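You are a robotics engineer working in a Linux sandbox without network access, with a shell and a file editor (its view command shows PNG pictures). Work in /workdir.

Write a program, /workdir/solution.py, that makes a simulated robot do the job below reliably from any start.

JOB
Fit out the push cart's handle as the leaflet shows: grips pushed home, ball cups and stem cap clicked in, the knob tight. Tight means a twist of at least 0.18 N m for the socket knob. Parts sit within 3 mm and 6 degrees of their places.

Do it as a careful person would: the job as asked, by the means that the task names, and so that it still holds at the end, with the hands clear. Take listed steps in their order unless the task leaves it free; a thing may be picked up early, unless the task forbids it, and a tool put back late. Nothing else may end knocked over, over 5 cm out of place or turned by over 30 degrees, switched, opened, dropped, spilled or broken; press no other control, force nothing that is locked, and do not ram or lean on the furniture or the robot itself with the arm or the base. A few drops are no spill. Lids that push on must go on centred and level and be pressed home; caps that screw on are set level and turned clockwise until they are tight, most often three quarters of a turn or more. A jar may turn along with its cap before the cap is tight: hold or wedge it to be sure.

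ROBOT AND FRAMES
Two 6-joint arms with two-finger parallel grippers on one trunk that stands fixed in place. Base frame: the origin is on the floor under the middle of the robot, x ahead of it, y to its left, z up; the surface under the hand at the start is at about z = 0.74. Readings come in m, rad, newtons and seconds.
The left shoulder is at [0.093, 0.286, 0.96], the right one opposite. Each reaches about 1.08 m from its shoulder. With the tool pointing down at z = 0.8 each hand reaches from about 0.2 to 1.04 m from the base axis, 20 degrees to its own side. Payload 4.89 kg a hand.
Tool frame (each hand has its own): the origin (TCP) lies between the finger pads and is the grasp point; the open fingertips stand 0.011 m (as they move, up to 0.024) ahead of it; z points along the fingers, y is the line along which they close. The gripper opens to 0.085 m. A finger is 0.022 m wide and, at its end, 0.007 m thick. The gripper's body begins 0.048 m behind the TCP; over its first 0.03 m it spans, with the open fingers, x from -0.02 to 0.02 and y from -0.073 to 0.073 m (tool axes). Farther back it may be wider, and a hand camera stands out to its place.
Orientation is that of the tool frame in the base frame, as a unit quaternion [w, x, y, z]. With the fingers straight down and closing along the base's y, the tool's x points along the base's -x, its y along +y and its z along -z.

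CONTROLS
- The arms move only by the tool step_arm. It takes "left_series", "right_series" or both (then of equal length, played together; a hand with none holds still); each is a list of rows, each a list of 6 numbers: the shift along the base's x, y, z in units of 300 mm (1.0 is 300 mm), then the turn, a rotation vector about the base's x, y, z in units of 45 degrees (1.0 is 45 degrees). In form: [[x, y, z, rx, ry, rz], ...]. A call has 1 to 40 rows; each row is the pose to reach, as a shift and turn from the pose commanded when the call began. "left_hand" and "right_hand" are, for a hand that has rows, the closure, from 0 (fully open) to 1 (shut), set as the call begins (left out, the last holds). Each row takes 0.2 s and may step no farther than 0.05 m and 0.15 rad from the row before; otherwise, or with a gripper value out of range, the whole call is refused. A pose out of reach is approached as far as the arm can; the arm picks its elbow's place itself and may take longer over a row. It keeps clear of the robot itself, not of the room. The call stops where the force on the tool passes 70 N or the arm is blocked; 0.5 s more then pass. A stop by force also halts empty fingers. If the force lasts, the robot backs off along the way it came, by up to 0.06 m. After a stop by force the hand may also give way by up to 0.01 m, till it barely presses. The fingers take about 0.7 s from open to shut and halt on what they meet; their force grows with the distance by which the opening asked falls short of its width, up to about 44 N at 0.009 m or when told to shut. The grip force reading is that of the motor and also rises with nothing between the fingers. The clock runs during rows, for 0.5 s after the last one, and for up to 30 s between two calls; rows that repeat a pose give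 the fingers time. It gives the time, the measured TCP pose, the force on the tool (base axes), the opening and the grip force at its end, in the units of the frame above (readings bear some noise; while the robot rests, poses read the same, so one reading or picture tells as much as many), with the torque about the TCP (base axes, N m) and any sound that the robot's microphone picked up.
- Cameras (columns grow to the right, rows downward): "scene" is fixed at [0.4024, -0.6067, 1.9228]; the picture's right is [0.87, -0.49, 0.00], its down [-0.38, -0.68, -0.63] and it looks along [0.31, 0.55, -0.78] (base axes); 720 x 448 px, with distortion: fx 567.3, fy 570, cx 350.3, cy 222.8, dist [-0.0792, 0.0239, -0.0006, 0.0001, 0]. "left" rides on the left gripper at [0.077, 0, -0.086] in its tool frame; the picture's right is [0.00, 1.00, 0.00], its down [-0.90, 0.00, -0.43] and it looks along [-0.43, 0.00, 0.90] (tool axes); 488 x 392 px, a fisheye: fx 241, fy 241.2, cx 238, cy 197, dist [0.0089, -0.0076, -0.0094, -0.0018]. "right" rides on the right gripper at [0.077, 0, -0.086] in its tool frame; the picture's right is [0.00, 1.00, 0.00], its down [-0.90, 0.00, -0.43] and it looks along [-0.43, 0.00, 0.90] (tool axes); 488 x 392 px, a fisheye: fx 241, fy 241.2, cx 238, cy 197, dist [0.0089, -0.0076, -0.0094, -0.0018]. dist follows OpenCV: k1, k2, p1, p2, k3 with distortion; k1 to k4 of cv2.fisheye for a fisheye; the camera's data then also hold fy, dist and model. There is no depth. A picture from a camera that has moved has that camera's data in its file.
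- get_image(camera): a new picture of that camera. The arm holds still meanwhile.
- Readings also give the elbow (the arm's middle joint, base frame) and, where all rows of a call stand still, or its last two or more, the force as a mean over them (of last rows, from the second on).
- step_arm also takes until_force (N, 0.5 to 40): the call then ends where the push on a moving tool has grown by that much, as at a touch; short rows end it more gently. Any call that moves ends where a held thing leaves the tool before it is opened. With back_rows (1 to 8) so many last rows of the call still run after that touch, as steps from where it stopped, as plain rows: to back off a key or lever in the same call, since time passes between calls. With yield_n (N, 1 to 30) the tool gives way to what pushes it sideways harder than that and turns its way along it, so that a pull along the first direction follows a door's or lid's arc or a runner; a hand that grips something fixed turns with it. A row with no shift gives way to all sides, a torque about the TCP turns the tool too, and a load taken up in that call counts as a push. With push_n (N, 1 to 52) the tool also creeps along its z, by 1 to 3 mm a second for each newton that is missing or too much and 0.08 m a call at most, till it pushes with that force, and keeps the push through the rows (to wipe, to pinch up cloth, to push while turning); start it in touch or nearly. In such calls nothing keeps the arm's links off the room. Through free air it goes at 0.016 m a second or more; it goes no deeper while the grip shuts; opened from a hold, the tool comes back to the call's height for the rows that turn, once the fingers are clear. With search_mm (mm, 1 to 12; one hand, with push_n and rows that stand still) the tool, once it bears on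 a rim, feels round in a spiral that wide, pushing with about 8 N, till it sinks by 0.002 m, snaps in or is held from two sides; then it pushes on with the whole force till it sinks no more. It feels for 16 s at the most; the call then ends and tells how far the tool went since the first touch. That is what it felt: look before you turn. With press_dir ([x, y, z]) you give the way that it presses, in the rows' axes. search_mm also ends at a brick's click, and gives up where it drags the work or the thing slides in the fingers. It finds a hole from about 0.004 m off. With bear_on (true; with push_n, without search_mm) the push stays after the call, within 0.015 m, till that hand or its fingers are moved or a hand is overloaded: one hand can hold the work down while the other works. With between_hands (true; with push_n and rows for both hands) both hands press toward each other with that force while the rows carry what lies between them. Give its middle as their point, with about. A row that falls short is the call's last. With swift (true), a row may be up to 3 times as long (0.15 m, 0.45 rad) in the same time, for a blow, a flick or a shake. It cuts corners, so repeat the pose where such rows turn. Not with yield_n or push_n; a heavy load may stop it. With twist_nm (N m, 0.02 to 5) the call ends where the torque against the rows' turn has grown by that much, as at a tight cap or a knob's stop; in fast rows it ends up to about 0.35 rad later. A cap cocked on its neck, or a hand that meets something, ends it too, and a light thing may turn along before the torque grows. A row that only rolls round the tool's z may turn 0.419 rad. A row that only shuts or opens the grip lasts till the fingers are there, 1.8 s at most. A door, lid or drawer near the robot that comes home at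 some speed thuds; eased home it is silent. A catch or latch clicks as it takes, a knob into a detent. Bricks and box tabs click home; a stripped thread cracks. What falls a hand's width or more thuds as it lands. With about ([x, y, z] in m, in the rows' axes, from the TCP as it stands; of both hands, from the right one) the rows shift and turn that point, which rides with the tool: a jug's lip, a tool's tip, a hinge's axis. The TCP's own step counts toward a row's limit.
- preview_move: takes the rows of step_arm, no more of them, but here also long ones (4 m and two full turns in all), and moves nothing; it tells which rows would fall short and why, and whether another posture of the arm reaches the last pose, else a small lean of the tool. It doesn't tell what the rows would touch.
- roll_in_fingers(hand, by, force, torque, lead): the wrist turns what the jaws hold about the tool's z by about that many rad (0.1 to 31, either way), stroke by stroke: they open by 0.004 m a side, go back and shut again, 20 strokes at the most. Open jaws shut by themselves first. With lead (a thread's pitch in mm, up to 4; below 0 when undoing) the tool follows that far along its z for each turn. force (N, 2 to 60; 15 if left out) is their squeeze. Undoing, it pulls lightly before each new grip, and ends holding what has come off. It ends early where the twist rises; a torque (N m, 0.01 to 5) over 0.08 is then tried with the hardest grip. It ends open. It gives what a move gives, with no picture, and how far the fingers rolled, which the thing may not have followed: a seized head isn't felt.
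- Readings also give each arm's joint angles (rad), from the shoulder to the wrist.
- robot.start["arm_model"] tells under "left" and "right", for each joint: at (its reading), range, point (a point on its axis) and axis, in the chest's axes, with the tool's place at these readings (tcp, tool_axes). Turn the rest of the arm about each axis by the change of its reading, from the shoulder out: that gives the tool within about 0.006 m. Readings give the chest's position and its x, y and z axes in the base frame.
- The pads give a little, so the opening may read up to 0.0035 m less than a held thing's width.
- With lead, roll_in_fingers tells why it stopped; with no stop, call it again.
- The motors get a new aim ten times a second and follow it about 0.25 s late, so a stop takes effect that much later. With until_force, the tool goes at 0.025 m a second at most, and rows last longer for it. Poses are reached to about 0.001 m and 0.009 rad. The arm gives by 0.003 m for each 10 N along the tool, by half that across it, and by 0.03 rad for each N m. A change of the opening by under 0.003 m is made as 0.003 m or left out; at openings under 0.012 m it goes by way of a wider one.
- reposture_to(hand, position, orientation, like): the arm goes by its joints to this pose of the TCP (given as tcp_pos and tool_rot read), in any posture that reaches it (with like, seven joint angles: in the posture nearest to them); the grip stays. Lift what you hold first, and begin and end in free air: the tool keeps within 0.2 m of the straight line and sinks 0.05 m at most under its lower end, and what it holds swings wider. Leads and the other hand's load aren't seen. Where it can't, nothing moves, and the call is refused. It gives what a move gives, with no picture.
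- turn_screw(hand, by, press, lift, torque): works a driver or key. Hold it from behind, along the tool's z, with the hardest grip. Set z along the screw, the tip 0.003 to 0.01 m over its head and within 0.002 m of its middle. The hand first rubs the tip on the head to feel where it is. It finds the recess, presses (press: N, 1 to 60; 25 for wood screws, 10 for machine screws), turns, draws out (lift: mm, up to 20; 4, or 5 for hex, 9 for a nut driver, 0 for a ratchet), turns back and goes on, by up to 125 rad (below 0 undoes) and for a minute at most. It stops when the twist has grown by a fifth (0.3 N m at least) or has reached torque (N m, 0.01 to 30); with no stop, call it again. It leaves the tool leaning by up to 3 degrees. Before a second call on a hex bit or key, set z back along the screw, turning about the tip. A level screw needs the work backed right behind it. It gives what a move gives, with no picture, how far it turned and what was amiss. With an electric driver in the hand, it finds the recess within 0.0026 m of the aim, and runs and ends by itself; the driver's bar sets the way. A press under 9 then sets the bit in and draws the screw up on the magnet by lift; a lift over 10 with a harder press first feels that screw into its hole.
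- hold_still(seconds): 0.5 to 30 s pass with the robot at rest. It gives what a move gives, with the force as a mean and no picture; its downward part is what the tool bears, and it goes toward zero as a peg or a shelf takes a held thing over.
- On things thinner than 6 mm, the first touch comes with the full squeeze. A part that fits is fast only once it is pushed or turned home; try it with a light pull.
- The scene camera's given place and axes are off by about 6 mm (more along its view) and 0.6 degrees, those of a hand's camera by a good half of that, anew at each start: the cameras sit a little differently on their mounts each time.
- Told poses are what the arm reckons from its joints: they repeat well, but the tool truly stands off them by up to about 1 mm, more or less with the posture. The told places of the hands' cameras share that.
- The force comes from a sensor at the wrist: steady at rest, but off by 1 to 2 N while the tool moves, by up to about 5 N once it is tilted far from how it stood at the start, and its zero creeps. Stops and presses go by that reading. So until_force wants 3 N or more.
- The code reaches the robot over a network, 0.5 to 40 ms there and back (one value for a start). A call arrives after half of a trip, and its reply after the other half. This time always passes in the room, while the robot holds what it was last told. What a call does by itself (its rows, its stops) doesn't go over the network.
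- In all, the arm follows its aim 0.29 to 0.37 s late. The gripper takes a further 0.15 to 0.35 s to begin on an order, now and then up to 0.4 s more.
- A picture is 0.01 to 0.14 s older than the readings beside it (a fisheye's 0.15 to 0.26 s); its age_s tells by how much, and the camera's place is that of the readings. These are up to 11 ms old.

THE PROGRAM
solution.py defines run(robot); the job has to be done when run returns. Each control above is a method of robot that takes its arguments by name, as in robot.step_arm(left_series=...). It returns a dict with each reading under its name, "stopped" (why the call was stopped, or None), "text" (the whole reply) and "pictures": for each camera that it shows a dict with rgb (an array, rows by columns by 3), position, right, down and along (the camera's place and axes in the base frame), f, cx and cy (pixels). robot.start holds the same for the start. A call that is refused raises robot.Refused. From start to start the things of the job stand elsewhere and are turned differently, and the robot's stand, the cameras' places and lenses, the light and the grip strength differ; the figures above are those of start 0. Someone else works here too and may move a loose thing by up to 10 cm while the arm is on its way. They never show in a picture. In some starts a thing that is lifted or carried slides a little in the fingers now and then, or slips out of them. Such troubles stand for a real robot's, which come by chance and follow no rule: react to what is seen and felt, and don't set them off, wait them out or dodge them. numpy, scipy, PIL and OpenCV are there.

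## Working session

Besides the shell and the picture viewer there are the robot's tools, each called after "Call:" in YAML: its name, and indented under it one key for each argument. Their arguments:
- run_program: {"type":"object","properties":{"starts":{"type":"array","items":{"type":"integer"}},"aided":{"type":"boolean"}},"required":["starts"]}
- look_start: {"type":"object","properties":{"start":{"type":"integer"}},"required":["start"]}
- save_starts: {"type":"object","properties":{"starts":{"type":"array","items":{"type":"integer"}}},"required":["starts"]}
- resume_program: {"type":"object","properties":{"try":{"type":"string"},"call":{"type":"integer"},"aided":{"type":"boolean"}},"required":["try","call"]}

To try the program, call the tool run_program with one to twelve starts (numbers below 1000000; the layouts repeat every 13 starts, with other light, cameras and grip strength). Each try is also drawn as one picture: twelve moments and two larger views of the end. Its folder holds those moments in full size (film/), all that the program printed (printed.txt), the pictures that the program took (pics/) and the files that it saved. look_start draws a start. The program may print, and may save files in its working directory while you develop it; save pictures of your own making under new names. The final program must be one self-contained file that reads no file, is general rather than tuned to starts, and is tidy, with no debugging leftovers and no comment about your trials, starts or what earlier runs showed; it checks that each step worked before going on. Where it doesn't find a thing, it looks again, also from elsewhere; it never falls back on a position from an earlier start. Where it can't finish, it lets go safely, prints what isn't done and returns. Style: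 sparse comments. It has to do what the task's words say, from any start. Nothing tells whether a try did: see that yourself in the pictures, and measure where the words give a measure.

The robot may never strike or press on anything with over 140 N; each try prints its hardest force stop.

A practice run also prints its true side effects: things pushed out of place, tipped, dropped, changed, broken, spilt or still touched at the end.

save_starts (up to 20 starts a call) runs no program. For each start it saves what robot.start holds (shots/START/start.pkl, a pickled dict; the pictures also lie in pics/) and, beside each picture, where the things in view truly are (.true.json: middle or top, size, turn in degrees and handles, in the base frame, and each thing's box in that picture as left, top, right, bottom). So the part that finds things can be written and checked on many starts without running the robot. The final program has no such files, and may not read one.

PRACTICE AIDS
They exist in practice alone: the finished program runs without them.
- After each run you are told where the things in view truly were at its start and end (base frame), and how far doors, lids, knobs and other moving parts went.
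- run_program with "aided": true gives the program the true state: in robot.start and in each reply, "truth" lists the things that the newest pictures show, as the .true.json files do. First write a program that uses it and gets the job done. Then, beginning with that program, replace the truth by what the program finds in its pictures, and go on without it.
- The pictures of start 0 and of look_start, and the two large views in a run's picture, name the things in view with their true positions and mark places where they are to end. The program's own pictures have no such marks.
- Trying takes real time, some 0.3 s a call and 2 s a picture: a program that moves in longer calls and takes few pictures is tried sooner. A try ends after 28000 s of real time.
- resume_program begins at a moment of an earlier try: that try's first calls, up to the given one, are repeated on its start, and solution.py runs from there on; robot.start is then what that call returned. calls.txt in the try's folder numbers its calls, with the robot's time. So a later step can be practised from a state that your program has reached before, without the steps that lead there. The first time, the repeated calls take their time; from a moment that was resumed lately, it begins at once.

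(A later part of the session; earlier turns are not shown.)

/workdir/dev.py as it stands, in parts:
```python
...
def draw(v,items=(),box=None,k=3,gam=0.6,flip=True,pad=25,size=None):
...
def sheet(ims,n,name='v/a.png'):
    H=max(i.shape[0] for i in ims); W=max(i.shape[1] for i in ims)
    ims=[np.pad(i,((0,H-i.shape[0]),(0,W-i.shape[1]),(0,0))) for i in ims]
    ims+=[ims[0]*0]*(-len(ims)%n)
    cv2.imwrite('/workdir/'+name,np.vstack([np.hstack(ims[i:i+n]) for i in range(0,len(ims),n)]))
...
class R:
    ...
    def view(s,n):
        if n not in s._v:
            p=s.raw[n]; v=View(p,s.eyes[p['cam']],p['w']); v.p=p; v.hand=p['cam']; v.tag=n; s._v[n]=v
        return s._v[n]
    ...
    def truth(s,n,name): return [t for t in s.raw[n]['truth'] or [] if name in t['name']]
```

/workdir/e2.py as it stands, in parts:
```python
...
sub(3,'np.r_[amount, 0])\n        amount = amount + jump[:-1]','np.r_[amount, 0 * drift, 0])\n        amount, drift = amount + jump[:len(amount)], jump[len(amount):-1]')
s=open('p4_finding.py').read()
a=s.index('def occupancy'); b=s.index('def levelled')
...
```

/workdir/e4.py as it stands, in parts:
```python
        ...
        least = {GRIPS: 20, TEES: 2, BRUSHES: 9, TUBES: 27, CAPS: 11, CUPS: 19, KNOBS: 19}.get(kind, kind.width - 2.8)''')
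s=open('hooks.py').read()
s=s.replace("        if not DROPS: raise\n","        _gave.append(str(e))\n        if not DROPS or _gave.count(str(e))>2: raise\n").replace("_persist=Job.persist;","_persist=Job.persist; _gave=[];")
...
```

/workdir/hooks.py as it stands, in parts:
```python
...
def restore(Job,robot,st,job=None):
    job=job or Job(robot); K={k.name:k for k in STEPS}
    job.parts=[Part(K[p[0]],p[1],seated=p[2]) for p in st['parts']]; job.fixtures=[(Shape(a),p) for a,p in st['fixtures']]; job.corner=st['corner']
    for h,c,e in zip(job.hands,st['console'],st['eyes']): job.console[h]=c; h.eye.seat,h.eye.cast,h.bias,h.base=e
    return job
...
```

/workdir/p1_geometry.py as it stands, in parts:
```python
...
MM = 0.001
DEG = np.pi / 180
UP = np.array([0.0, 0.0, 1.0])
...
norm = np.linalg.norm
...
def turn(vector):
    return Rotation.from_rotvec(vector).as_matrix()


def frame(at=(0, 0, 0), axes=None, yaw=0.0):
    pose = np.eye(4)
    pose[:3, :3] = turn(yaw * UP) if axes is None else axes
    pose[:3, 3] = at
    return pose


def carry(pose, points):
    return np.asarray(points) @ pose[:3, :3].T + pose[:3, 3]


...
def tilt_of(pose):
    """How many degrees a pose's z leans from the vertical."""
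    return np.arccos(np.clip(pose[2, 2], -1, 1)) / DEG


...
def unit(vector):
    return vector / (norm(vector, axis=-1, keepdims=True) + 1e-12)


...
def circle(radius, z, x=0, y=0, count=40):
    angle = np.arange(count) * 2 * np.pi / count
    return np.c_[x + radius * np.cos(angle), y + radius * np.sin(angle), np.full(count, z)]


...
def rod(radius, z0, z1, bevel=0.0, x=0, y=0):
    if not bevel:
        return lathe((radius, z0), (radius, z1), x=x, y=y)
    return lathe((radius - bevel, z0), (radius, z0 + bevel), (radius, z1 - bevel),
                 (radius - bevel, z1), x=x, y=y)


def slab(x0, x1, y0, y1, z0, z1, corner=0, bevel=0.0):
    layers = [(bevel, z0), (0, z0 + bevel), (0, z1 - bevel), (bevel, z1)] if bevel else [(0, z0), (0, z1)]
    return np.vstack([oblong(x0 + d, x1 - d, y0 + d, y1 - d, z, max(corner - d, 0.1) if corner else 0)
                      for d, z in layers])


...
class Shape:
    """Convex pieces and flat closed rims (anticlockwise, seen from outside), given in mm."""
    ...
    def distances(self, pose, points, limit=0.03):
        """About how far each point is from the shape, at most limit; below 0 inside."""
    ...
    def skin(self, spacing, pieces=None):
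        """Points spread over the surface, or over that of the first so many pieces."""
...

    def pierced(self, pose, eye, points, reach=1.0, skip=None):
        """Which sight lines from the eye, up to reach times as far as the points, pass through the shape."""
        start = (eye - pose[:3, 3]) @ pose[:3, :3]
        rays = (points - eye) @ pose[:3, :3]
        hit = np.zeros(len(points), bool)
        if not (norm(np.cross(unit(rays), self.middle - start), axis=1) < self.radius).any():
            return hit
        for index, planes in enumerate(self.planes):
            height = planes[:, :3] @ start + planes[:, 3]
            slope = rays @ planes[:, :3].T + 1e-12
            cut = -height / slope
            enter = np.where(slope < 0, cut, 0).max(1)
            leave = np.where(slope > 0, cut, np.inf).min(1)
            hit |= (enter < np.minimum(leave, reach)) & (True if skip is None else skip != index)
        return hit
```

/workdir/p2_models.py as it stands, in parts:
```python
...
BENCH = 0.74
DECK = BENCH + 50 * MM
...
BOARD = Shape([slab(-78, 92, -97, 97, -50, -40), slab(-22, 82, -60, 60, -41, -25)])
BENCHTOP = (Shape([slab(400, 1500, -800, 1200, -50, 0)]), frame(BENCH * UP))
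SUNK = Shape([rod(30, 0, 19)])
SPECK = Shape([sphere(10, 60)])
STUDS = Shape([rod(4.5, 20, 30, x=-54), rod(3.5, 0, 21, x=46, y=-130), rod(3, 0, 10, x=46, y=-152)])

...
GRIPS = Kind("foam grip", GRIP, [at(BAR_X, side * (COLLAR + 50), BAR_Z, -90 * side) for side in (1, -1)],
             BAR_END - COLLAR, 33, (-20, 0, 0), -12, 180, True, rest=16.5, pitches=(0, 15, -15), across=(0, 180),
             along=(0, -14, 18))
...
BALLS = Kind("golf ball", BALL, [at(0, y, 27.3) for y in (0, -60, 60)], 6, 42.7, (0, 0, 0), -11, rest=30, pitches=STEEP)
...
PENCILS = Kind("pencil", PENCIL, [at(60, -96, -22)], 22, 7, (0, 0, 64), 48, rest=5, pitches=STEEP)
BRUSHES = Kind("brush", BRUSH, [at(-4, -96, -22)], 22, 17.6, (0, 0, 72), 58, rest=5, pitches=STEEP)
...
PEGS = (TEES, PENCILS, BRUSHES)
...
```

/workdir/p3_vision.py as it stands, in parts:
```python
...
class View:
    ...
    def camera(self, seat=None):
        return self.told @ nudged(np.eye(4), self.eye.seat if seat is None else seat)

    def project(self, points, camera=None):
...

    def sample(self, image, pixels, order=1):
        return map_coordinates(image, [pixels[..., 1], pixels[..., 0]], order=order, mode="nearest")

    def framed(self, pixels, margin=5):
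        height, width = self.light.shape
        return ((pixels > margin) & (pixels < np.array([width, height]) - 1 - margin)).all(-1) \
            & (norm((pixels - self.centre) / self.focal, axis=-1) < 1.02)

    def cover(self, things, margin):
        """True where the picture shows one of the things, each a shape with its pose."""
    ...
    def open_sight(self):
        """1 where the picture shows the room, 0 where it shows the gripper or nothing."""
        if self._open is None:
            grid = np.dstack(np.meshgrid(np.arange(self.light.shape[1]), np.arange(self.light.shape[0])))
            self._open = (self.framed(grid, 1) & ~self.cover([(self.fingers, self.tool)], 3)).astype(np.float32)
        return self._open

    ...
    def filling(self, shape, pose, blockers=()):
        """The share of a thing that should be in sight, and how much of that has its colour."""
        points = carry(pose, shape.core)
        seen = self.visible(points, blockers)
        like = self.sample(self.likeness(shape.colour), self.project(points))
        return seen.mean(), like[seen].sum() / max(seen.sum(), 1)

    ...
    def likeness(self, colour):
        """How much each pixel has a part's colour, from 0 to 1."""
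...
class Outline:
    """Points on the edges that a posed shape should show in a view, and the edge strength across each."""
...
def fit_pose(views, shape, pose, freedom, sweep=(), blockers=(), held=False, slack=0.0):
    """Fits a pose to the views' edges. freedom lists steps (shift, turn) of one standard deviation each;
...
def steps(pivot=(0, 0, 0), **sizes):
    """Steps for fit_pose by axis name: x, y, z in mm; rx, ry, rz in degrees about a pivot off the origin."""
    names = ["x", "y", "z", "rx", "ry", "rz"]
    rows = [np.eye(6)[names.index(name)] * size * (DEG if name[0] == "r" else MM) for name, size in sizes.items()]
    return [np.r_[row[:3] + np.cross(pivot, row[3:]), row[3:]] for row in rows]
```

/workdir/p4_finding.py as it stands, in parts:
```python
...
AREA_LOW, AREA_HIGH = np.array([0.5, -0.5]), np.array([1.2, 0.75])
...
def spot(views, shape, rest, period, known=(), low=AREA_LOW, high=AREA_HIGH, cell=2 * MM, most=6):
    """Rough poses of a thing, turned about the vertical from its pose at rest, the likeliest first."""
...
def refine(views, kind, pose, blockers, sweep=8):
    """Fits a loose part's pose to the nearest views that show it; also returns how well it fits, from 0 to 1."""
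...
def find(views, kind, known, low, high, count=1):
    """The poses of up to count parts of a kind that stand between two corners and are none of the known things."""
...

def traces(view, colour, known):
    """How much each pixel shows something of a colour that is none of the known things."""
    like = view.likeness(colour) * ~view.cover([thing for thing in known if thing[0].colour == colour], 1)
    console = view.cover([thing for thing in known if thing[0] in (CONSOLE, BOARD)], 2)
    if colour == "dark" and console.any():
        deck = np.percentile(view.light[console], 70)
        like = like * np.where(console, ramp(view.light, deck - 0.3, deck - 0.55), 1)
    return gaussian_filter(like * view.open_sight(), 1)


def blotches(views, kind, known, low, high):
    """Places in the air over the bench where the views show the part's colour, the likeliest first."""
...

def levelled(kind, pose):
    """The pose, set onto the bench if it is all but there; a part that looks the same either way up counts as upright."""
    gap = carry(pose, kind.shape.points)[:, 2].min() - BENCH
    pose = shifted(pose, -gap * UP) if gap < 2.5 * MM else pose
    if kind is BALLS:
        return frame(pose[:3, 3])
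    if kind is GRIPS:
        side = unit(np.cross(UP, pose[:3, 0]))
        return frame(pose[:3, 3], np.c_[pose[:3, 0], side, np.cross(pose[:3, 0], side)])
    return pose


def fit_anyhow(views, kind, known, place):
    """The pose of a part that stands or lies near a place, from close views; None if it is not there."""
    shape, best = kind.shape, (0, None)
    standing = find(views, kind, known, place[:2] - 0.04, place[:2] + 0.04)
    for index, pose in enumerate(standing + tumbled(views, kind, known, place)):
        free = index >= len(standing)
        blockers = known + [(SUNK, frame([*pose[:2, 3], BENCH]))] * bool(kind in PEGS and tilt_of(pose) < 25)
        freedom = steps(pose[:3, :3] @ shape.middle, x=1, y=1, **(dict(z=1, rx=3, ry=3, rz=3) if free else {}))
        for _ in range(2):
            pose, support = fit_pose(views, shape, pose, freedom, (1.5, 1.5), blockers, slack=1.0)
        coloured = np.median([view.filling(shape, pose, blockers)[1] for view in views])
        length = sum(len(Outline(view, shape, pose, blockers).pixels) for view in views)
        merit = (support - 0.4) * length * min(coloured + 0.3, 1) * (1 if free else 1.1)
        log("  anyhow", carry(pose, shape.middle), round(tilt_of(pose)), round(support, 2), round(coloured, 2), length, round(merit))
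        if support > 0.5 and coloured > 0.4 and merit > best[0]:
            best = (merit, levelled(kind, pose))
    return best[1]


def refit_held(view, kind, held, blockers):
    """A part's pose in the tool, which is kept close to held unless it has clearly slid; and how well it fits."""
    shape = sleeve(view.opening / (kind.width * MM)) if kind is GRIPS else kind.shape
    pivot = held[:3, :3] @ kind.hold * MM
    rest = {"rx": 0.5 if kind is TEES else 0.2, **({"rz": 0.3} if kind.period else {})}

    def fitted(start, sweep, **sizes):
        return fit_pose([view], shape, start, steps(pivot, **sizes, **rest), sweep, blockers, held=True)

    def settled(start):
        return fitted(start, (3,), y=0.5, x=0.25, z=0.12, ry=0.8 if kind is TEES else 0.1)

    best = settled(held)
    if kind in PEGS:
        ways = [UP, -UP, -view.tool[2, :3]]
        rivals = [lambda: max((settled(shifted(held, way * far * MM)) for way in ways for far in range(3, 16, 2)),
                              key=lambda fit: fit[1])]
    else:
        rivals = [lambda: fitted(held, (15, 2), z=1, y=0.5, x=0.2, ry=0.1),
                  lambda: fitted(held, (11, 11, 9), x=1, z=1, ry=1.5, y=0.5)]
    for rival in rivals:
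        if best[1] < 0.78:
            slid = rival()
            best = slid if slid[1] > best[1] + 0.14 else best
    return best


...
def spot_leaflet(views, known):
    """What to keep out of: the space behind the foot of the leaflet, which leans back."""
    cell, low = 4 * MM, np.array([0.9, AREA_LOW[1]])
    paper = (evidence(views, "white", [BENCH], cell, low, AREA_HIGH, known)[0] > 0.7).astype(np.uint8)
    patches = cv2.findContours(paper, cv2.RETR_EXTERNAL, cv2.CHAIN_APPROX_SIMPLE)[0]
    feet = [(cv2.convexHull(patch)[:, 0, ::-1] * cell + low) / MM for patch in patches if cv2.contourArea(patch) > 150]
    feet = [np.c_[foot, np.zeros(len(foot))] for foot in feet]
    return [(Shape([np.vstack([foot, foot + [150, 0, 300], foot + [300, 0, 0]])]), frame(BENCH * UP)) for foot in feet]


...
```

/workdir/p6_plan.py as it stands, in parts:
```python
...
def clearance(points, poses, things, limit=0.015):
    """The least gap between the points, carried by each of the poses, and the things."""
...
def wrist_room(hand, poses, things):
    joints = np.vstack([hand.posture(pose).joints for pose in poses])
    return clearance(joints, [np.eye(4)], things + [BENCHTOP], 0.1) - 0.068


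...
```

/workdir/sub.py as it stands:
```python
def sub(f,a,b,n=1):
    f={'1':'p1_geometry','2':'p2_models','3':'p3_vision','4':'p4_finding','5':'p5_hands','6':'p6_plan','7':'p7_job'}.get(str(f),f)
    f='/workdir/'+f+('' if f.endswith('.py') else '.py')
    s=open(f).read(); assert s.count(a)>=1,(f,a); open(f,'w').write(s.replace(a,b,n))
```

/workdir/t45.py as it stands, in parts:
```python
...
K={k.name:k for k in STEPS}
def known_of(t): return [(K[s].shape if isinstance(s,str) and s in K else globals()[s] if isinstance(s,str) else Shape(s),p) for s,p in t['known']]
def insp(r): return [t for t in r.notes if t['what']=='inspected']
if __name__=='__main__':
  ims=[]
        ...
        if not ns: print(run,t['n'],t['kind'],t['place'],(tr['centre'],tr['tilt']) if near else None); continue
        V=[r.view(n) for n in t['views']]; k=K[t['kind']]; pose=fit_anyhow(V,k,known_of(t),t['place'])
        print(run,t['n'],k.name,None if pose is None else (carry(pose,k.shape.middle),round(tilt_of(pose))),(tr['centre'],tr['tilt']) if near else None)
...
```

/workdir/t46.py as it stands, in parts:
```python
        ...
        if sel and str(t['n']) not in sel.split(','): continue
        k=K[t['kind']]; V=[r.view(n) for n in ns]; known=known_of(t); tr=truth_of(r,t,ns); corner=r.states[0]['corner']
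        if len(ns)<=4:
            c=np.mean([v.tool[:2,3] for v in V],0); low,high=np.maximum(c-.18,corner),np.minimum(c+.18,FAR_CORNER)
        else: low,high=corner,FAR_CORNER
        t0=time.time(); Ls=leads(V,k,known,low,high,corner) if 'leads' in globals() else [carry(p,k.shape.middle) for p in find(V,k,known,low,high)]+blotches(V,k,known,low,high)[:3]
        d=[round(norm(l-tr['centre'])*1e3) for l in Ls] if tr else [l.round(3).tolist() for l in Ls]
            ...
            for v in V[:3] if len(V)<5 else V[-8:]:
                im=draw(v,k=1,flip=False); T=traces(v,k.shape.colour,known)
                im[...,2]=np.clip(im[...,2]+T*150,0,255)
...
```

```bash
cd /workdir; cat sub.py; mkdir -p old/v016; cp p?_*.py old/v016/; cat > e5.py <<'E'
from sub import sub
sub(1,'''    def pierced(self, pose, eye, points, reach=1.0, skip=None):
        """Which sight lines from the eye, up to reach times as far as the points, pass through the shape."""
        start = (eye - pose[:3, 3]) @ pose[:3, :3]
        rays = (points - eye) @ pose[:3, :3]
        hit = np.zeros(len(points), bool)
        if not (norm(np.cross(unit(rays), self.middle - start), axis=1) < self.radius).any():
            return hit
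        for index, planes in enumerate(self.planes):
            height = planes[:, :3] @ start + planes[:, 3]
            slope = rays @ planes[:, :3].T + 1e-12
            cut = -height / slope
            enter = np.where(slope < 0, cut, 0).max(1)
            leave = np.where(slope > 0, cut, np.inf).min(1)
            hit |= (enter < np.minimum(leave, reach)) & (True if skip is None else skip != index)
        return hit
''','''    def struck(self, pose, eye, rays, skip=None):
        """How many times its own length each ray goes from the eye till it meets a piece other than skip."""
        start, rays = (eye - pose[:3, 3]) @ pose[:3, :3], rays @ pose[:3, :3]
        found = np.full(len(rays), np.inf)
        near = np.flatnonzero(norm(np.cross(unit(rays), self.middle - start), axis=1) < self.radius)
        for index, planes in enumerate(self.planes if len(near) else ()):
            slope = rays[near] @ planes[:, :3].T + 1e-12
            cut = -(planes[:, :3] @ start + planes[:, 3]) / slope
            enter, leave = np.where(slope < 0, cut, 0).max(1), np.where(slope > 0, cut, np.inf).min(1)
            met = (enter < leave) & (True if skip is None else skip[near] != index)
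            found[near[met]] = np.minimum(found[near[met]], enter[met])
        return found

    def pierced(self, pose, eye, points, reach=1.0, skip=None):
        """Which sight lines from the eye, up to reach times as far as the points, pass through the shape."""
        return self.struck(pose, eye, points - eye, skip) < reach
''')
sub(3,'''    def sample(self, image, pixels, order=1):''','''    def pixels(self):
        return np.dstack(np.meshgrid(*map(np.arange, self.light.shape[::-1])))

    def rays(self, pixels):
        """The directions in which pixels look, leaving out the slight distortion."""
        off = (pixels - self.centre) / self.focal
        angle = norm(off, axis=1, keepdims=True)
        return np.c_[unit(off) * np.sin(angle), np.cos(angle)] @ self.camera()[:3, :3].T

    def sample(self, image, pixels, order=1):''')
sub(3,'''            grid = np.dstack(np.meshgrid(np.arange(self.light.shape[1]), np.arange(self.light.shape[0])))
            self._open = (self.framed(grid, 1) & ~self.cover([(self.fingers, self.tool)], 3)).astype(np.float32)''','''            self._open = (self.framed(self.pixels(), 1) & ~self.cover([(self.fingers, self.tool)], 3)).astype(np.float32)''')
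s=open('p4_finding.py').read()
a=s.index('def traces('); b=s.index('def levelled(')
s=s[:a]+'''class Traces:
    """Where a view shows a colour in front of the bench or a known thing, as far as these have another colour."""

    def __init__(self, view, colour, known, bench):
        self.view, self.eye = view, view.camera()[:3, 3]
        coarse = view.pixels()[::2, ::2]
        rays, things = view.rays(coarse.reshape(-1, 2)), known + [bench]
        depths = np.array([shape.struck(pose, self.eye, rays) for shape, pose in things])
        alike = np.array([shape.colour in (colour, "mixed") or (colour, shape.colour) == ("dark", "grey") for shape, _ in things])
        depth = np.where(alike[depths.argmin(0)] | np.isinf(depths.min(0)), 0, depths.min(0)).reshape(coarse.shape[:2])
        self.depth = np.kron(minimum_filter(depth, 3), np.ones((2, 2)))[:len(view.light), :view.light.shape[1]] * view.open_sight()
        self.image = gaussian_filter(view.likeness(colour) * (self.depth > 0), 1)

    def at(self, points, pixels):
        """The colour's strength at points, and whether the view can tell."""
        told = norm(points - self.eye, axis=-1) < self.view.sample(self.depth, pixels, 0) + 2 * MM
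        return self.view.sample(self.image, pixels) * told, told


def gaps(points, known):
    """How far each point is from the bench or a known thing."""
    return np.min([points[:, 2] - BENCH] + [shape.distances(pose, points, 0.04) for shape, pose in known], 0)


def leads(views, kind, known, bench, low, high):
    """Places between two corners where a part may stand or lie, the likeliest first."""
    grid = np.stack(np.meshgrid(*map(np.arange, [*low, BENCH], [*high, DECK + 0.06], [3 * MM] * 3), indexing="ij"), -1)
    shown, told = np.sum([Traces(view, kind.shape.colour, known, bench).at(grid, view.project(grid)) for view in views], 0)
    solid = (shown / (told + 0.5)) ** 3
    gap = gaps(grid[solid > 0.01], known)
    solid[solid > 0.01] *= (gap > 0) & (gap < max(kind.width, 12) * MM)
    filled = gaussian_filter(solid, max(kind.width / 15, 1), mode="constant")
    peaks = (filled == maximum_filter(filled, 15)) & (filled > 0.015)
    rough = spot(views, kind.shape, frame((BENCH + kind.rest * MM) * UP), kind.period * DEG, known, low, high)
    standing = sorted((refine(views, kind, pose, known) for pose, _ in rough), key=lambda fit: -fit[1])
    return [carry(pose, kind.shape.middle) for pose, quality in standing[:2] if quality > 0.35] \\
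        + list(grid[peaks][np.argsort(-filled[peaks])][:4])


def tumbled(views, kind, known, bench, place):
    """Rough poses, in any attitude, in which a part near a place covers just the pixels of its colour."""
    shape, random = kind.shape, np.random.default_rng(0)
    pieces = 1 if kind in (BRUSHES, PENCILS) else None
    inner = random.permutation(shape.skin(2 * MM, pieces))[:70]
    corners = shape.points[np.concatenate(shape.pieces[:pieces])]
    points = np.vstack([inner, corners[::len(corners) // 80 + 1]]) - inner.mean(0)
    traces = [Traces(view, shape.colour, known, bench) for view in views]
    compass = circle(1, 0, count=14)[:, :2]

    def match(trace, world):
        pixels = trace.view.project(world)
        ends = np.take_along_axis(pixels, (pixels @ compass.T).argmax(-2)[..., None], -2)
        shown, told = trace.at(world[..., :len(inner), :], pixels[..., :len(inner), :])
        around = sum(trace.view.sample(trace.image, ends + out * compass).mean(-1) for out in (2, 5))
        return (shown + 0.35 * ~told).mean(-1) - 0.3 * around

    leans = [(0, 0), (180, 0)] + ([(90, roll) for roll in range(0, 360, 90)] if kind.keyed else [(45, 0), (90, 0), (135, 0)])
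    axes = Rotation.from_euler("ZYZ", [(yaw, *lean) for yaw in range(0, 360, 30) for lean in leans], degrees=True).as_matrix()
    count, places = len(axes), np.tile(place, (len(axes), 1))
    for step, spread in enumerate(np.geomspace(1.2, 0.04, 28)):
        jolts = random.normal(size=(count, 16, 6)) * np.repeat([8 * MM, 22 * DEG * (step > 2)], 3) * spread
        jolts[:, 0] = 0
        axes = turn(jolts[..., 3:].reshape(-1, 3)).reshape(count, -1, 3, 3) @ axes[:, None]
        places = places[:, None] + jolts[..., :3]
        world = places[:, :, None] + points @ axes.swapaxes(2, 3)
        scores = np.mean([match(trace, world) for trace in traces], 0) - 30 * np.maximum(BENCH - world[..., 2].min(-1), 0)
        axes, places, scores = (column[np.arange(count), scores.argmax(1)] for column in (axes, places, scores))
    found, axis = [], 0 if kind is GRIPS else 2
    for k in np.argsort(-scores):
        if all(axes[k][:, axis] @ other[:3, axis] < 0.94 or kind.keyed and axes[k][:, 0] @ other[:3, 0] < 0.9 for other in found):
            found.append(frame(places[k] - axes[k] @ inner.mean(0), axes[k]))
            log("  rough", places[k], round(tilt_of(found[-1])), round(scores[k], 2)) if len(found) < 7 else 0
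    return found[:1 if kind is BALLS else 6]


'''+s[b:]
a=s.index('def fit_anyhow('); b=s.index('def refit_held(')
s=s[:a]+'''def fit_anyhow(views, kind, known, bench, place, guesses=()):
    """The pose of a part that stands or lies near a place, from close views; None if it is not there."""
    shape, best = kind.shape, (0, None)
    rough = spot(views, shape, frame((BENCH + kind.rest * MM) * UP), kind.period * DEG, known, place[:2] - 0.04, place[:2] + 0.04)
    standing = [refine(views, kind, pose, known)[0] for pose, _ in rough[:2]]
    for index, pose in enumerate(standing + list(guesses) + tumbled(views, kind, known, bench, place)):
        free = index >= len(standing)
        blockers = known + [(SUNK, frame([*pose[:2, 3], BENCH]))] * bool(kind in PEGS and tilt_of(pose) < 25)
        for sweep in (3, 1.5, 1.5):
            freedom = steps(pose[:3, :3] @ shape.middle, x=1, y=1, **(dict(z=1, rx=3, ry=3, rz=3) if free else {}))
            pose, support = fit_pose(views, shape, pose, freedom, (sweep, sweep), blockers, slack=1.0)
        coloured = np.max([view.filling(shape, pose, blockers)[1] for view in views])
        length = sum(len(Outline(view, shape, pose, blockers).pixels) for view in views)
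        merit = (support - 0.4) * length * min(coloured + 0.3, 1) * (1 if free else 1.1)
        gap = gaps(carry(pose, shape.skin(2 * MM)), known).min()
        log("  anyhow", carry(pose, shape.middle), round(tilt_of(pose)), round(support, 2), round(coloured, 2), length, round(merit), round(gap * 1e3))
        if support > 0.55 and coloured > 0.3 and gap < 4 * MM and merit > best[0]:
            best = (merit, levelled(kind, pose))
    return best[1]


'''+s[b:]
s=s.replace('''[(Shape([np.vstack([foot, foot + [150, 0, 300], foot + [300, 0, 0]])]), frame(BENCH * UP)) for foot in feet]''','''[(Shape([np.vstack([foot, foot + [150, 0, 300], foot + [300, 0, 0]])], [], "mixed"), frame(BENCH * UP))
            for foot in feet]''')
open('p4_finding.py','w').write(s)
sub(2,'''BENCHTOP = (Shape([slab(400, 1500, -800, 1200, -50, 0)]), frame(BENCH * UP))''','''BENCHTOP = Shape([slab(0, 580, 0, 1100, -50, 0)])''')
sub(6,'''things + [BENCHTOP], 0.1)''','''things + [(BENCHTOP, frame([*AREA_LOW, BENCH]))], 0.1)''')
E
python3 e5.py; grep -n "BENCHTOP\|upstanding\|\.colour" p?_*.py | cut -c1-150
```

```text
def sub(f,a,b,n=1):
    f={'1':'p1_geometry','2':'p2_models','3':'p3_vision','4':'p4_finding','5':'p5_hands','6':'p6_plan','7':'p7_job'}.get(str(f),f)
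    f='/workdir/'+f+('' if f.endswith('.py') else '.py')
    s=open(f).read(); assert s.count(a)>=1,(f,a); open(f,'w').write(s.replace(a,b,n))
p1_geometry.py:124:        self.colour = colour
p2_models.py:90:BENCHTOP = Shape([slab(0, 580, 0, 1100, -50, 0)])
p3_vision.py:106:        like = self.sample(self.likeness(shape.colour), self.project(points))
p3_vision.py:213:        if self.shape.colour:
p3_vision.py:214:            like = self.view.sample(self.view.likeness(self.shape.colour), line)
p4_finding.py:20:    plans = evidence(views, shape.colour, levels, cell, low - half * cell, high + half * cell, known)
p4_finding.py:92:        alike = np.array([shape.colour in (colour, "mixed") or (colour, shape.colour) == ("dark", "grey") for shape, _ in things])
p4_finding.py:111:    shown, told = np.sum([Traces(view, kind.shape.colour, known, bench).at(grid, view.project(grid)) for view in views], 0)
p4_finding.py:130:    traces = [Traces(view, shape.colour, known, bench) for view in views]
p6_plan.py:52:    return clearance(joints, [np.eye(4)], things + [(BENCHTOP, frame([*AREA_LOW, BENCH]))], 0.1) - 0.068
p6_plan.py:178:    upstanding = [(shape, pose) for shape, pose in things if shape.colour]
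p6_plan.py:184:            unseen = room > 2 * TIGHT and hidden(kind.shape, part.pose, *raised(poses[0], 35), upstanding) > 0.3
```

```bash
cd /workdir; cat > e5.py <<'E'
from sub import sub
sub(6,'''    return clearance(joints, [np.eye(4)], things + [(BENCHTOP, frame([*AREA_LOW, BENCH]))], 0.1) - 0.068''','''    return min(clearance(joints, [np.eye(4)], things, 0.1), joints[:, 2].min() - BENCH) - 0.068''')
sub(2,'''rod(3, 0, 10, x=46, y=-152)])''','''rod(3, 0, 10, x=46, y=-152)], [], "grey")''')
sub('t45.py','else Shape(s),p)','else Shape(s,[],"mixed" if s[0][:,2].max()>200 else None),p)')
sub('t45.py',"pose=fit_anyhow(V,k,known_of(t),t['place'])","pose=fit_anyhow(V,k,known_of(t),(BENCHTOP,frame([*r.states[0]['corner'],BENCH])),t['place'])")
sub('hooks.py',"job.fixtures=[(Shape(a),p) for a,p in st['fixtures']]","job.fixtures=[(Shape(a,[],'mixed' if a[0][:,2].max()>200 else None),p) for a,p in st['fixtures']]")
sub('t46.py',"leads(V,k,known,low,high,corner) if 'leads' in globals() else [carry(p,k.shape.middle) for p in find(V,k,known,low,high)]+blotches(V,k,known,low,high)[:3]","leads(V,k,known,bench,low,high)")
sub('t46.py',"corner=r.states[0]['corner']\n","corner=r.states[0]['corner']; bench=(BENCHTOP,frame([*corner,BENCH]))\n")
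sub('t46.py',"T=traces(v,k.shape.colour,known)","T=Traces(v,k.shape.colour,known,bench); im[T.depth==0]//=2; T=T.image")
E
python3 e5.py; (python3 t46.py 014_1 014_3 014_6 > o1.txt 2>&1 &  python3 t46.py 015_3 015_5 015_7 > o2.txt 2>&1; wait); cat o1.txt o2.txt | cut -c1-150;  python3 t46.py -p 015_3:396 015_5:406 015_7:72 >/dev/null
```

```text
014_1 40 foam grip 4 ([0.628, 0.154, 0.757], 90) [2, 9, 127, 130]  2.9
014_1 62 foam grip 3 ([0.679, 0.325, 0.756], 60) [2, 106, 31, 29, 164, 258]  2.4
014_1 119 foam grip 3 ([0.757, -0.14, 0.756], 0) [1, 173, 23, 28, 106, 109]  2.4
014_1 160 stem cap 3 ([0.658, 0.247, 0.747], 0) [1, 8]  1.4
014_1 198 ball cup 3 ([0.849, 0.48, 0.751], 180) [1, 7]  1.3
014_1 224 ball cup 3 ([0.81, 0.532, 0.76], 90) [1]  1.1
014_3 60 foam grip 3 ([0.644, 0.164, 0.756], 60) [1, 22, 114]  1.3
014_3 104 foam grip 3 ([0.672, -0.073, 0.756], 0) [1, 15, 159]  1.3
014_3 144 stem cap 3 ([0.68, 0.058, 0.747], 180) [0, 8]  2.2
014_3 173 stem cap 3 ([0.684, 0.062, 0.754], 90) [2]  1.8
014_3 199 stem cap 3 ([0.686, 0.118, 0.754], 90) [7, 1]  1.4
014_3 250 ball cup 3 ([0.884, 0.261, 0.751], 0) [0, 10, 86]  1.5
014_3 286 ball cup 3 None [[0.815, 0.166, 0.809]]  2.5
014_3 324 ball cup 3 None [[0.827, 0.189, 0.809]]  1.7
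014_3 362 golf ball 3 ([0.931, 0.409, 0.761], 29) [9, 3, 146, 134, 239]  1.6
014_3 398 golf ball 3 ([0.945, 0.32, 0.761], 31) [9, 4, 204, 268, 167]  1.7
014_3 428 golf ball 3 ([0.959, 0.256, 0.761], 65) [9, 3, 242, 287, 213]  1.6
014_3 451 golf ball 11 ([0.959, 0.256, 0.761], 65) [9, 6, 292, 219, 296]  9.8
014_3 462 golf ball 14 ([0.959, 0.256, 0.761], 65) [10, 7, 217, 286, 275]  12.7
014_3 487 golf ball 22 ([0.959, 0.256, 0.761], 65) [11, 111, 7, 288, 217, 277]  17.7
014_3 514 lid 3 ([0.843, 0.277, 0.752], 0) [1, 31, 31, 30, 30]  2.5
014_3 548 golf tee 3 ([0.921, -0.136, 0.771], 13) [4, 4]  1.4
014_3 587 golf tee 3 ([0.921, -0.136, 0.771], 13) [4, 68, 5, 90]  1.3
014_6 46 foam grip 3 ([0.674, 0.241, 0.756], 30) [1, 2, 139, 195]  1.1
014_6 87 foam grip 3 ([0.715, -0.071, 0.774], 22) [127, 127, 17, 124]  1.7
014_6 143 stem cap 3 ([0.776, 0.161, 0.801], 87) [8]  1.2
015_3 46 golf tee 3 ([0.844, -0.102, 0.743], 86) [15, 119]  2.1
015_3 69 golf tee 3 ([0.86, -0.163, 0.743], 86) [20, 128]  2.1
015_3 100 golf tee 3 ([0.818, -0.243, 0.743], 86) [34, 22, 95]  1.6
015_3 142 golf tee 3 ([0.919, 0.085, 0.749], 72) [13]  2.3
015_3 166 pencil 3 ([0.864, -0.044, 0.793], 90) [3, 89]  2.1
015_3 194 pencil 3 ([0.948, -0.002, 0.743], 90) [27, 20, 136]  2.3
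015_3 220 pencil 3 ([0.82, -0.253, 0.743], 90) [10, 210]  1.2
015_3 253 brush 4 ([0.919, -0.089, 0.793], 6) [20, 77]  3.2
015_3 277 drink holder 3 ([0.853, 0.267, 0.768], 0) [2, 25, 46, 50, 49]  4.0
015_3 315 umbrella socket 3 ([0.797, -0.117, 0.771], 18) [14, 20, 19]  4.0
015_3 350 knob 4 None [[0.823, -0.019, 0.751], [0.784, -0.062, 0.767], [0.778, -0.065, 0.815], [0.823, -0.071, 0.818], [0.97, -0.059, 0.794]]  3.2
015_3 396 umbrella tube 3 ([0.73, -0.219, 0.795], 0) [1, 169, 40, 185, 298]  2.0
015_3 436 umbrella tube 11 ([0.73, -0.219, 0.795], 0) [2, 168, 37, 304, 342]  9.6
015_5 47 golf tee 3 ([0.899, -0.066, 0.743], 86) [22, 48]  1.8
015_5 95 golf tee 3 ([0.899, -0.066, 0.743], 86) [183] MISS 2.2
015_5 124 golf tee 3 ([0.899, -0.066, 0.743], 86) [273] MISS 2.1
015_5 179 golf tee 3 ([0.899, -0.066, 0.743], 86) [173, 22, 31]  2.1
015_5 205 golf tee 3 ([0.899, -0.066, 0.743], 86) [246, 151, 24]  1.4
015_5 237 golf tee 3 ([0.899, -0.066, 0.743], 86) [24, 12]  2.2
015_5 252 pencil 4 ([0.935, -0.204, 0.789], 7) [160, 22]  2.0
015_5 273 pencil 3 ([0.916, -0.052, 0.743], 90) [16, 121, 54]  2.1
015_5 295 brush 3 ([0.842, 0.008, 0.838], 0) [38, 162, 73] MISS 2.0
015_5 323 drink holder 3 ([0.755, 0.399, 0.774], 11) [8, 32, 27, 213, 168]  3.8
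015_5 370 umbrella socket 3 ([0.851, -0.19, 0.758], 0) [1, 20, 93]  2.5
015_5 406 knob 3 None [[0.717, -0.085, 0.749], [0.747, 0.056, 0.761], [0.927, -0.046, 0.752], [0.744, -0.064, 0.815]]  1.4
015_5 429 umbrella tube 3 ([0.823, -0.2, 0.795], 0) [149, 116, 38, 189] MISS 1.7
015_7 48 golf tee 3 ([0.923, 0.053, 0.743], 86) [20]  2.1
015_7 72 golf tee 3 ([0.893, -0.079, 0.743], 86) [24, 93, 137]  1.7
015_7 119 golf tee 3 ([0.893, -0.079, 0.743], 86) [20, 72]  2.7
```

View /workdir/v/a.png

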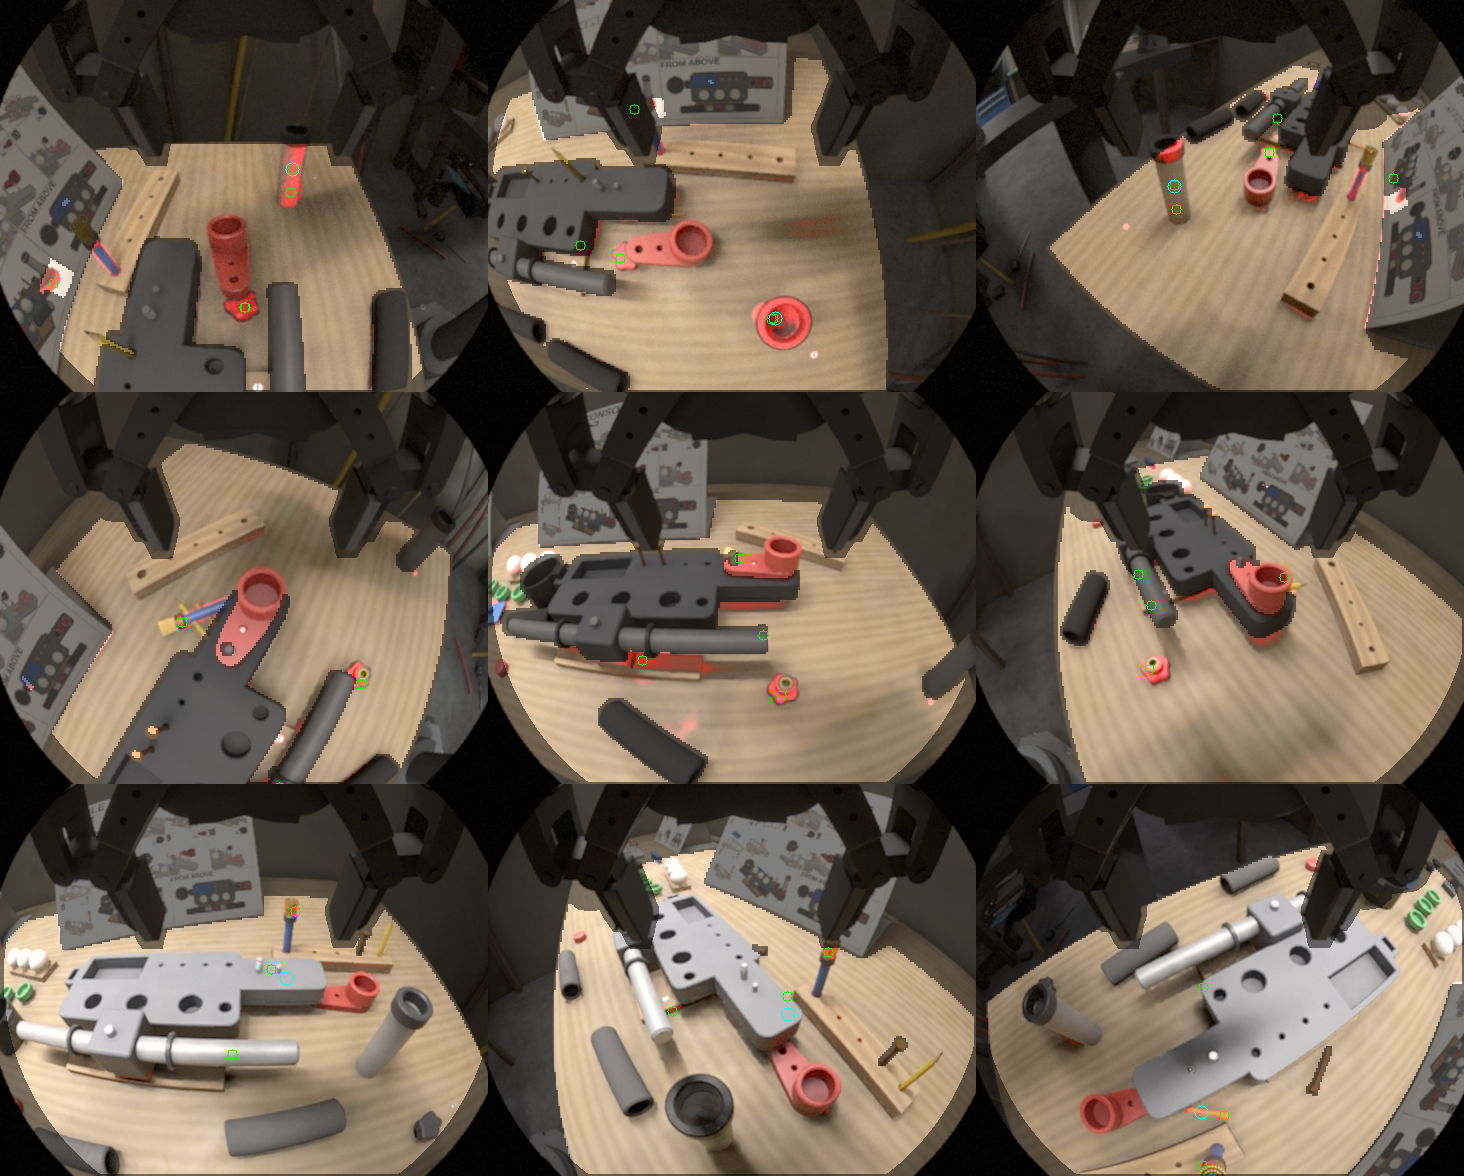

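```bash
cd /workdir; cat > t49.py <<'E'
# regression over all inspections: prints only the ones that disagree with the truth
exec(open('t45.py').read().split("if __name__")[0])
ok=0
for run in sys.argv[1:]:
    r=R(run); bench=(BENCHTOP,frame([*r.states[0]['corner'],BENCH]))
    for t in insp(r):
        if len(t['views'])<2: continue
        k=K[t['kind']]; known=known_of(t); own=[carry(p,k.shape.middle) for s,p in known if s is k.shape]
        c=[x for n in t['views'] for x in r.truth(n,k.name.split()[-1]) if norm(x['centre']-t['place'])<.06 and all(norm(x['centre']-q)>.008 for q in own)]
        tr=c[-1] if c else None; t0=time.time()
        pose=fit_anyhow([r.view(n) for n in t['views']],k,known,bench,t['place'])
        got=None if pose is None else (carry(pose,k.shape.middle).round(4).tolist(),round(tilt_of(pose)))
        good=(got is None and tr is None) or (got and tr and norm(np.subtract(got[0],tr['centre']))<.0025 and (k in (BALLS,GRIPS) or abs(got[1]-tr['tilt'])<6))
        ok+=bool(good)
        if not good: print(run,t['n'],k.name,got,tr and (tr['centre'],tr['tilt']),round(time.time()-t0,1),flush=True)
print('ok',ok)
E
(python3 t49.py 014_1 014_3 014_6 > o1.txt 2>&1 &  python3 t49.py 015_3 015_5 015_7 > o2.txt 2>&1; wait); cat o1.txt o2.txt | cut -c1-150
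```

```text
014_3 286 ball cup ([0.8158, 0.1668, 0.8014], 1) None 4.6
014_3 324 ball cup ([0.8282, 0.1912, 0.8014], 0) None 5.4
ok 18
015_3 166 pencil ([0.8636, -0.0578, 0.7963], 90) ([0.864, -0.044, 0.793], 90) 4.5
015_3 194 pencil ([0.9553, 0.006, 0.7434], 90) ([0.948, -0.002, 0.743], 90) 4.8
015_3 220 pencil ([0.8199, -0.2526, 0.7466], 90) ([0.82, -0.253, 0.743], 90) 3.2
015_3 372 knob ([0.7659, 0.0708, 0.7638], 56) None 5.1
015_5 273 pencil ([0.9119, -0.0516, 0.744], 91) ([0.916, -0.052, 0.743], 90) 2.5
015_5 331 drink holder None ([0.755, 0.399, 0.774], 11) 4.1
015_7 48 golf tee ([0.9216, 0.0558, 0.7445], 88) ([0.923, 0.053, 0.743], 86) 2.6
015_7 78 golf tee ([0.9325, -0.0865, 0.812], 171) None 2.1
ok 33
```

```bash
cd /workdir; python3 t45.py -v 015_3:166,194,220 015_5:273 | cut -c1-110; python3 - <<'E'
exec(open('t45.py').read().split("if __name__")[0])
ims=[]
for run,n in (('015_3',194),('015_3',220),('015_5',273),('015_3',166)):
    r=R(run); t=[t for t in insp(r) if t['n']==n][0]
    for m in t['views']:
        v=r.view(m); c=np.clip(v.project(np.array(t['truth']['centre'])),85,[403,307]).astype(int)
        ims.append(draw(v,k=2,box=(c[0]-85,c[1]-85,c[0]+85,c[1]+85)))
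sheet(ims,4,'v/b.png')
E
```

```text
   >   rough [ 0.8634 -0.057   0.7957] 91 0.77
   >   rough [ 0.8636 -0.0604  0.7931] 83 0.64
   >   rough [ 0.862  -0.0632  0.7962] 111 0.57
   >   rough [ 0.8596 -0.0711  0.7853] 27 0.47
   >   rough [ 0.8655 -0.0674  0.7836] 38 0.47
   >   rough [ 0.8643 -0.0518  0.7845] 15 0.46
   >   anyhow [ 0.8636 -0.0578  0.7963] 90 0.84 0.99 280 124 1
   >   anyhow [ 0.8636 -0.0575  0.7948] 86 0.59 0.72 283 55 -1
   >   anyhow [ 0.8624 -0.0634  0.7974] 105 0.44 0.95 254 9 -4
   >   anyhow [ 0.8573 -0.0668  0.7848] 23 0.36 0.62 64 -2 -13
   >   anyhow [ 0.8637 -0.0696  0.783 ] 40 0.32 1.0 76 -6 -13
   >   anyhow [ 0.8645 -0.0503  0.7836] 15 0.37 0.9 81 -3 -13
015_3 166 pencil (array([ 0.8636, -0.0578,  0.7963]), 90) ([0.864, -0.044, 0.793], 90)
   >   rough [0.957  0.0077 0.745 ] 89 0.75
   >   rough [0.9595 0.0105 0.7452] 91 0.68
   >   rough [ 0.9438 -0.023   0.7779] 65 0.43
   >   rough [0.9719 0.0067 0.7436] 90 0.42
   >   rough [0.982  0.0131 0.7465] 96 0.42
   >   rough [0.9706 0.0072 0.7681] 154 0.42
   >   anyhow [ 0.9436 -0.0216  0.789 ] 0 0.35 0.12 178 -4 5
   >   anyhow [0.9553 0.006  0.7454] 90 0.73 1.0 139 46 2
   >   anyhow [0.9591 0.01   0.7456] 91 0.66 0.69 144 37 -1
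   >   anyhow [ 0.9433 -0.0249  0.7781] 66 0.79 0.91 154 61 18
   >   anyhow [0.9722 0.0062 0.7436] 91 0.4 0.22 80 0 -8
   >   anyhow [0.9856 0.0166 0.7462] 95 0.39 0.28 80 0 -13
   >   anyhow [0.9692 0.0053 0.7687] 156 0.44 0.45 182 5 -12
015_3 194 pencil (array([0.9553, 0.006 , 0.7434]), 90) ([0.948, -0.002, 0.743], 90)
   >   rough [ 0.8188 -0.2523  0.7454] 90 0.86
   >   rough [ 0.8202 -0.2673  0.7455] 90 0.85
   >   rough [ 0.8253 -0.2703  0.7548] 113 0.53
   >   rough [ 0.8202 -0.2474  0.7584] 122 0.53
   >   rough [ 0.8264 -0.2412  0.7618] 131 0.44
   >   rough [ 0.8227 -0.2582  0.7649] 59 0.42
   >   anyhow [ 0.8276 -0.2309  0.789 ] 0 0.22 0.34 155 -19 5
   >   anyhow [ 0.8635 -0.2707  0.789 ] 0 0.29 0.0 198 -7 5
   >   anyhow [ 0.8199 -0.2526  0.7466] 90 0.82 1.0 288 120 3
   >   anyhow [ 0.8203 -0.2669  0.745 ] 90 0.8 1.0 290 117 2
   >   anyhow [ 0.825  -0.2679  0.7545] 112 0.42 0.87 299 5 -2
   >   anyhow [ 0.8213 -0.2501  0.7586] 120 0.49 0.99 249 21 -4
   >   anyhow [ 0.8267 -0.2414  0.7623] 131 0.31 0.98 213 -20 -6
   >   anyhow [ 0.8229 -0.2604  0.7644] 58 0.48 1.0 261 20 -1
015_3 220 pencil (array([ 0.8199, -0.2526,  0.7466]), 90) ([0.82, -0.253, 0.743], 90)
   >   rough [ 0.9146 -0.0529  0.7453] 92 0.64
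   >   rough [ 0.9078 -0.0554  0.748 ] 84 0.6
   >   rough [ 0.9062 -0.0709  0.7571] 72 0.56
   >   rough [ 0.9039 -0.0586  0.7503] 98 0.54
   >   rough [ 0.903  -0.0718  0.7584] 120 0.53
   >   rough [ 0.9073 -0.0731  0.7599] 125 0.52
   >   anyhow [ 0.8905 -0.0848  0.789 ] 0 0.19 0.09 166 -15 5
   >   anyhow [ 0.9073 -0.0397  0.789 ] 0 0.25 0.14 168 -12 5
   >   anyhow [ 0.9119 -0.0516  0.7452] 91 0.93 1.0 119 63 1
   >   anyhow [ 0.9092 -0.0533  0.7468] 86 0.8 0.9 125 50 0
   >   anyhow [ 0.9036 -0.0705  0.7571] 73 0.68 0.93 114 32 -7
   >   anyhow [ 0.9044 -0.0591  0.7514] 100 0.76 0.9 120 43 1
   >   anyhow [ 0.9071 -0.0751  0.7591] 120 0.6 0.9 81 17 -3
   >   anyhow [ 0.9054 -0.0722  0.7607] 123 0.54 0.96 80 11 -3
015_5 273 pencil (array([ 0.9119, -0.0516,  0.744 ]), 91) ([0.916, -0.052, 0.743], 90)
```

View /workdir/v/b.png

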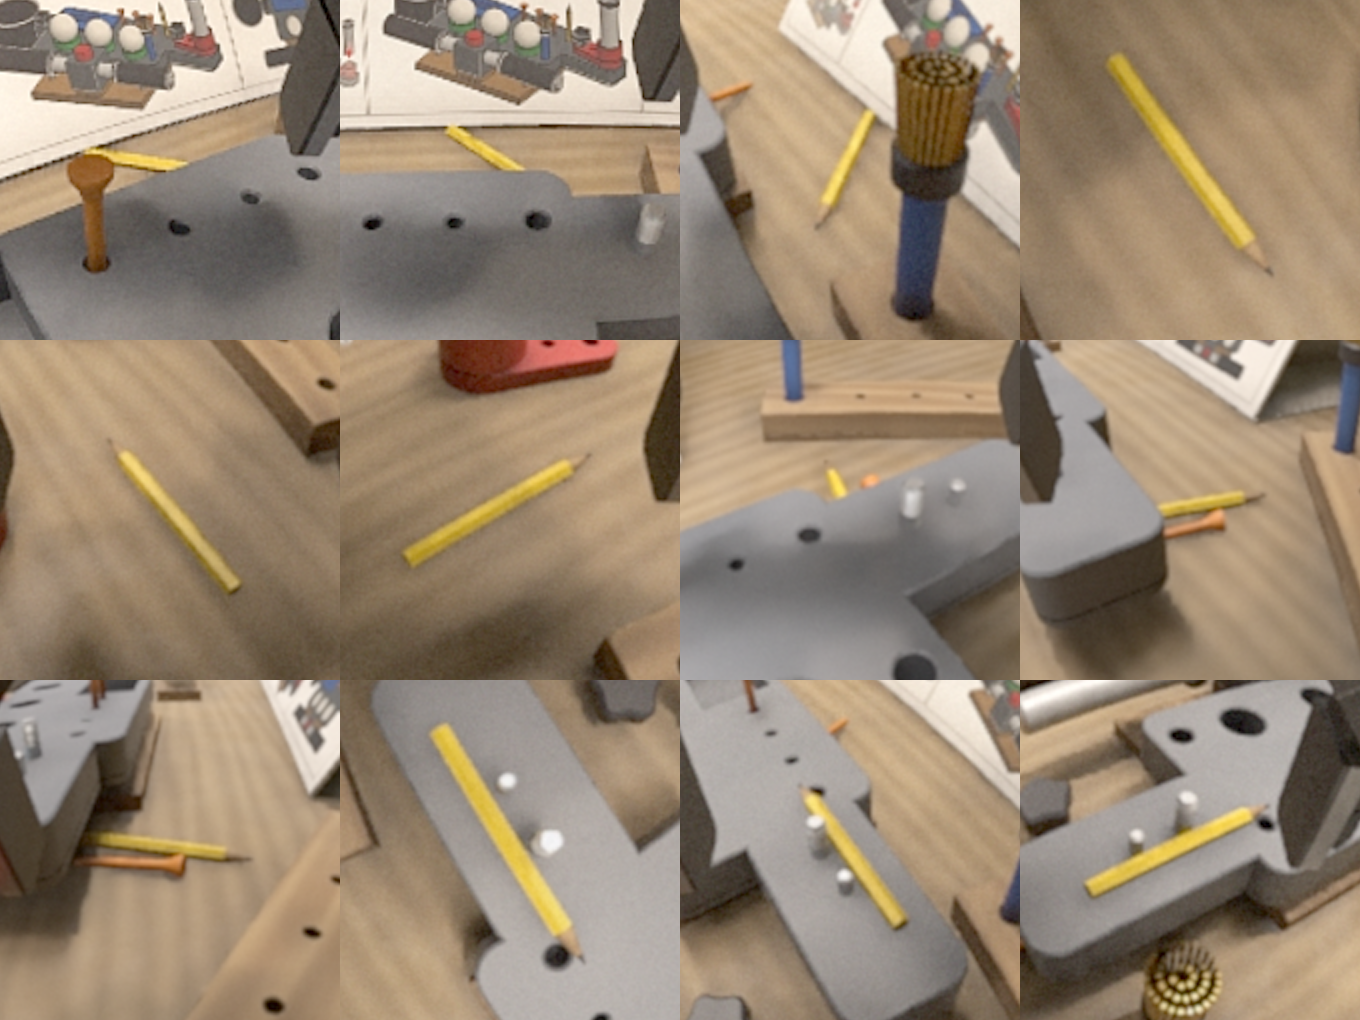

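```bash
cd /workdir; python3 t45.py -v 015_3:372 015_7:78 015_5:331 015_7:48 | grep -v rough | cut -c1-110 | awk '/^015/ || $NF<99 && $(NF-4)>0.5'
```

```text
   >   anyhow [0.7573 0.0633 0.7646] 125 0.64 0.78 59 14 -3
   >   anyhow [0.7659 0.0708 0.7638] 56 0.67 0.9 55 15 -6
   >   anyhow [0.7652 0.0652 0.7666] 95 0.54 0.92 46 7 -6
   >   anyhow [0.7654 0.0707 0.761 ] 173 0.62 0.92 49 11 -2
015_3 372 knob (array([0.7659, 0.0708, 0.7638]), 56) None
   >   anyhow [ 0.9313 -0.0873  0.812 ] 18 0.57 0.83 53 9 -5
   >   anyhow [ 0.9325 -0.0865  0.812 ] 171 0.73 0.76 34 11 -5
015_7 78 golf tee (array([ 0.9325, -0.0865,  0.812 ]), 171) None
   >   anyhow [0.7501 0.399  0.7679] 0 0.51 1.0 824 96 -4
015_5 331 drink holder None ([0.755, 0.399, 0.774], 11)
   >   anyhow [0.9216 0.0558 0.7446] 88 0.84 0.95 89 39 0
015_7 48 golf tee (array([0.9216, 0.0558, 0.7445]), 88) ([0.923, 0.053, 0.743], 86)
```

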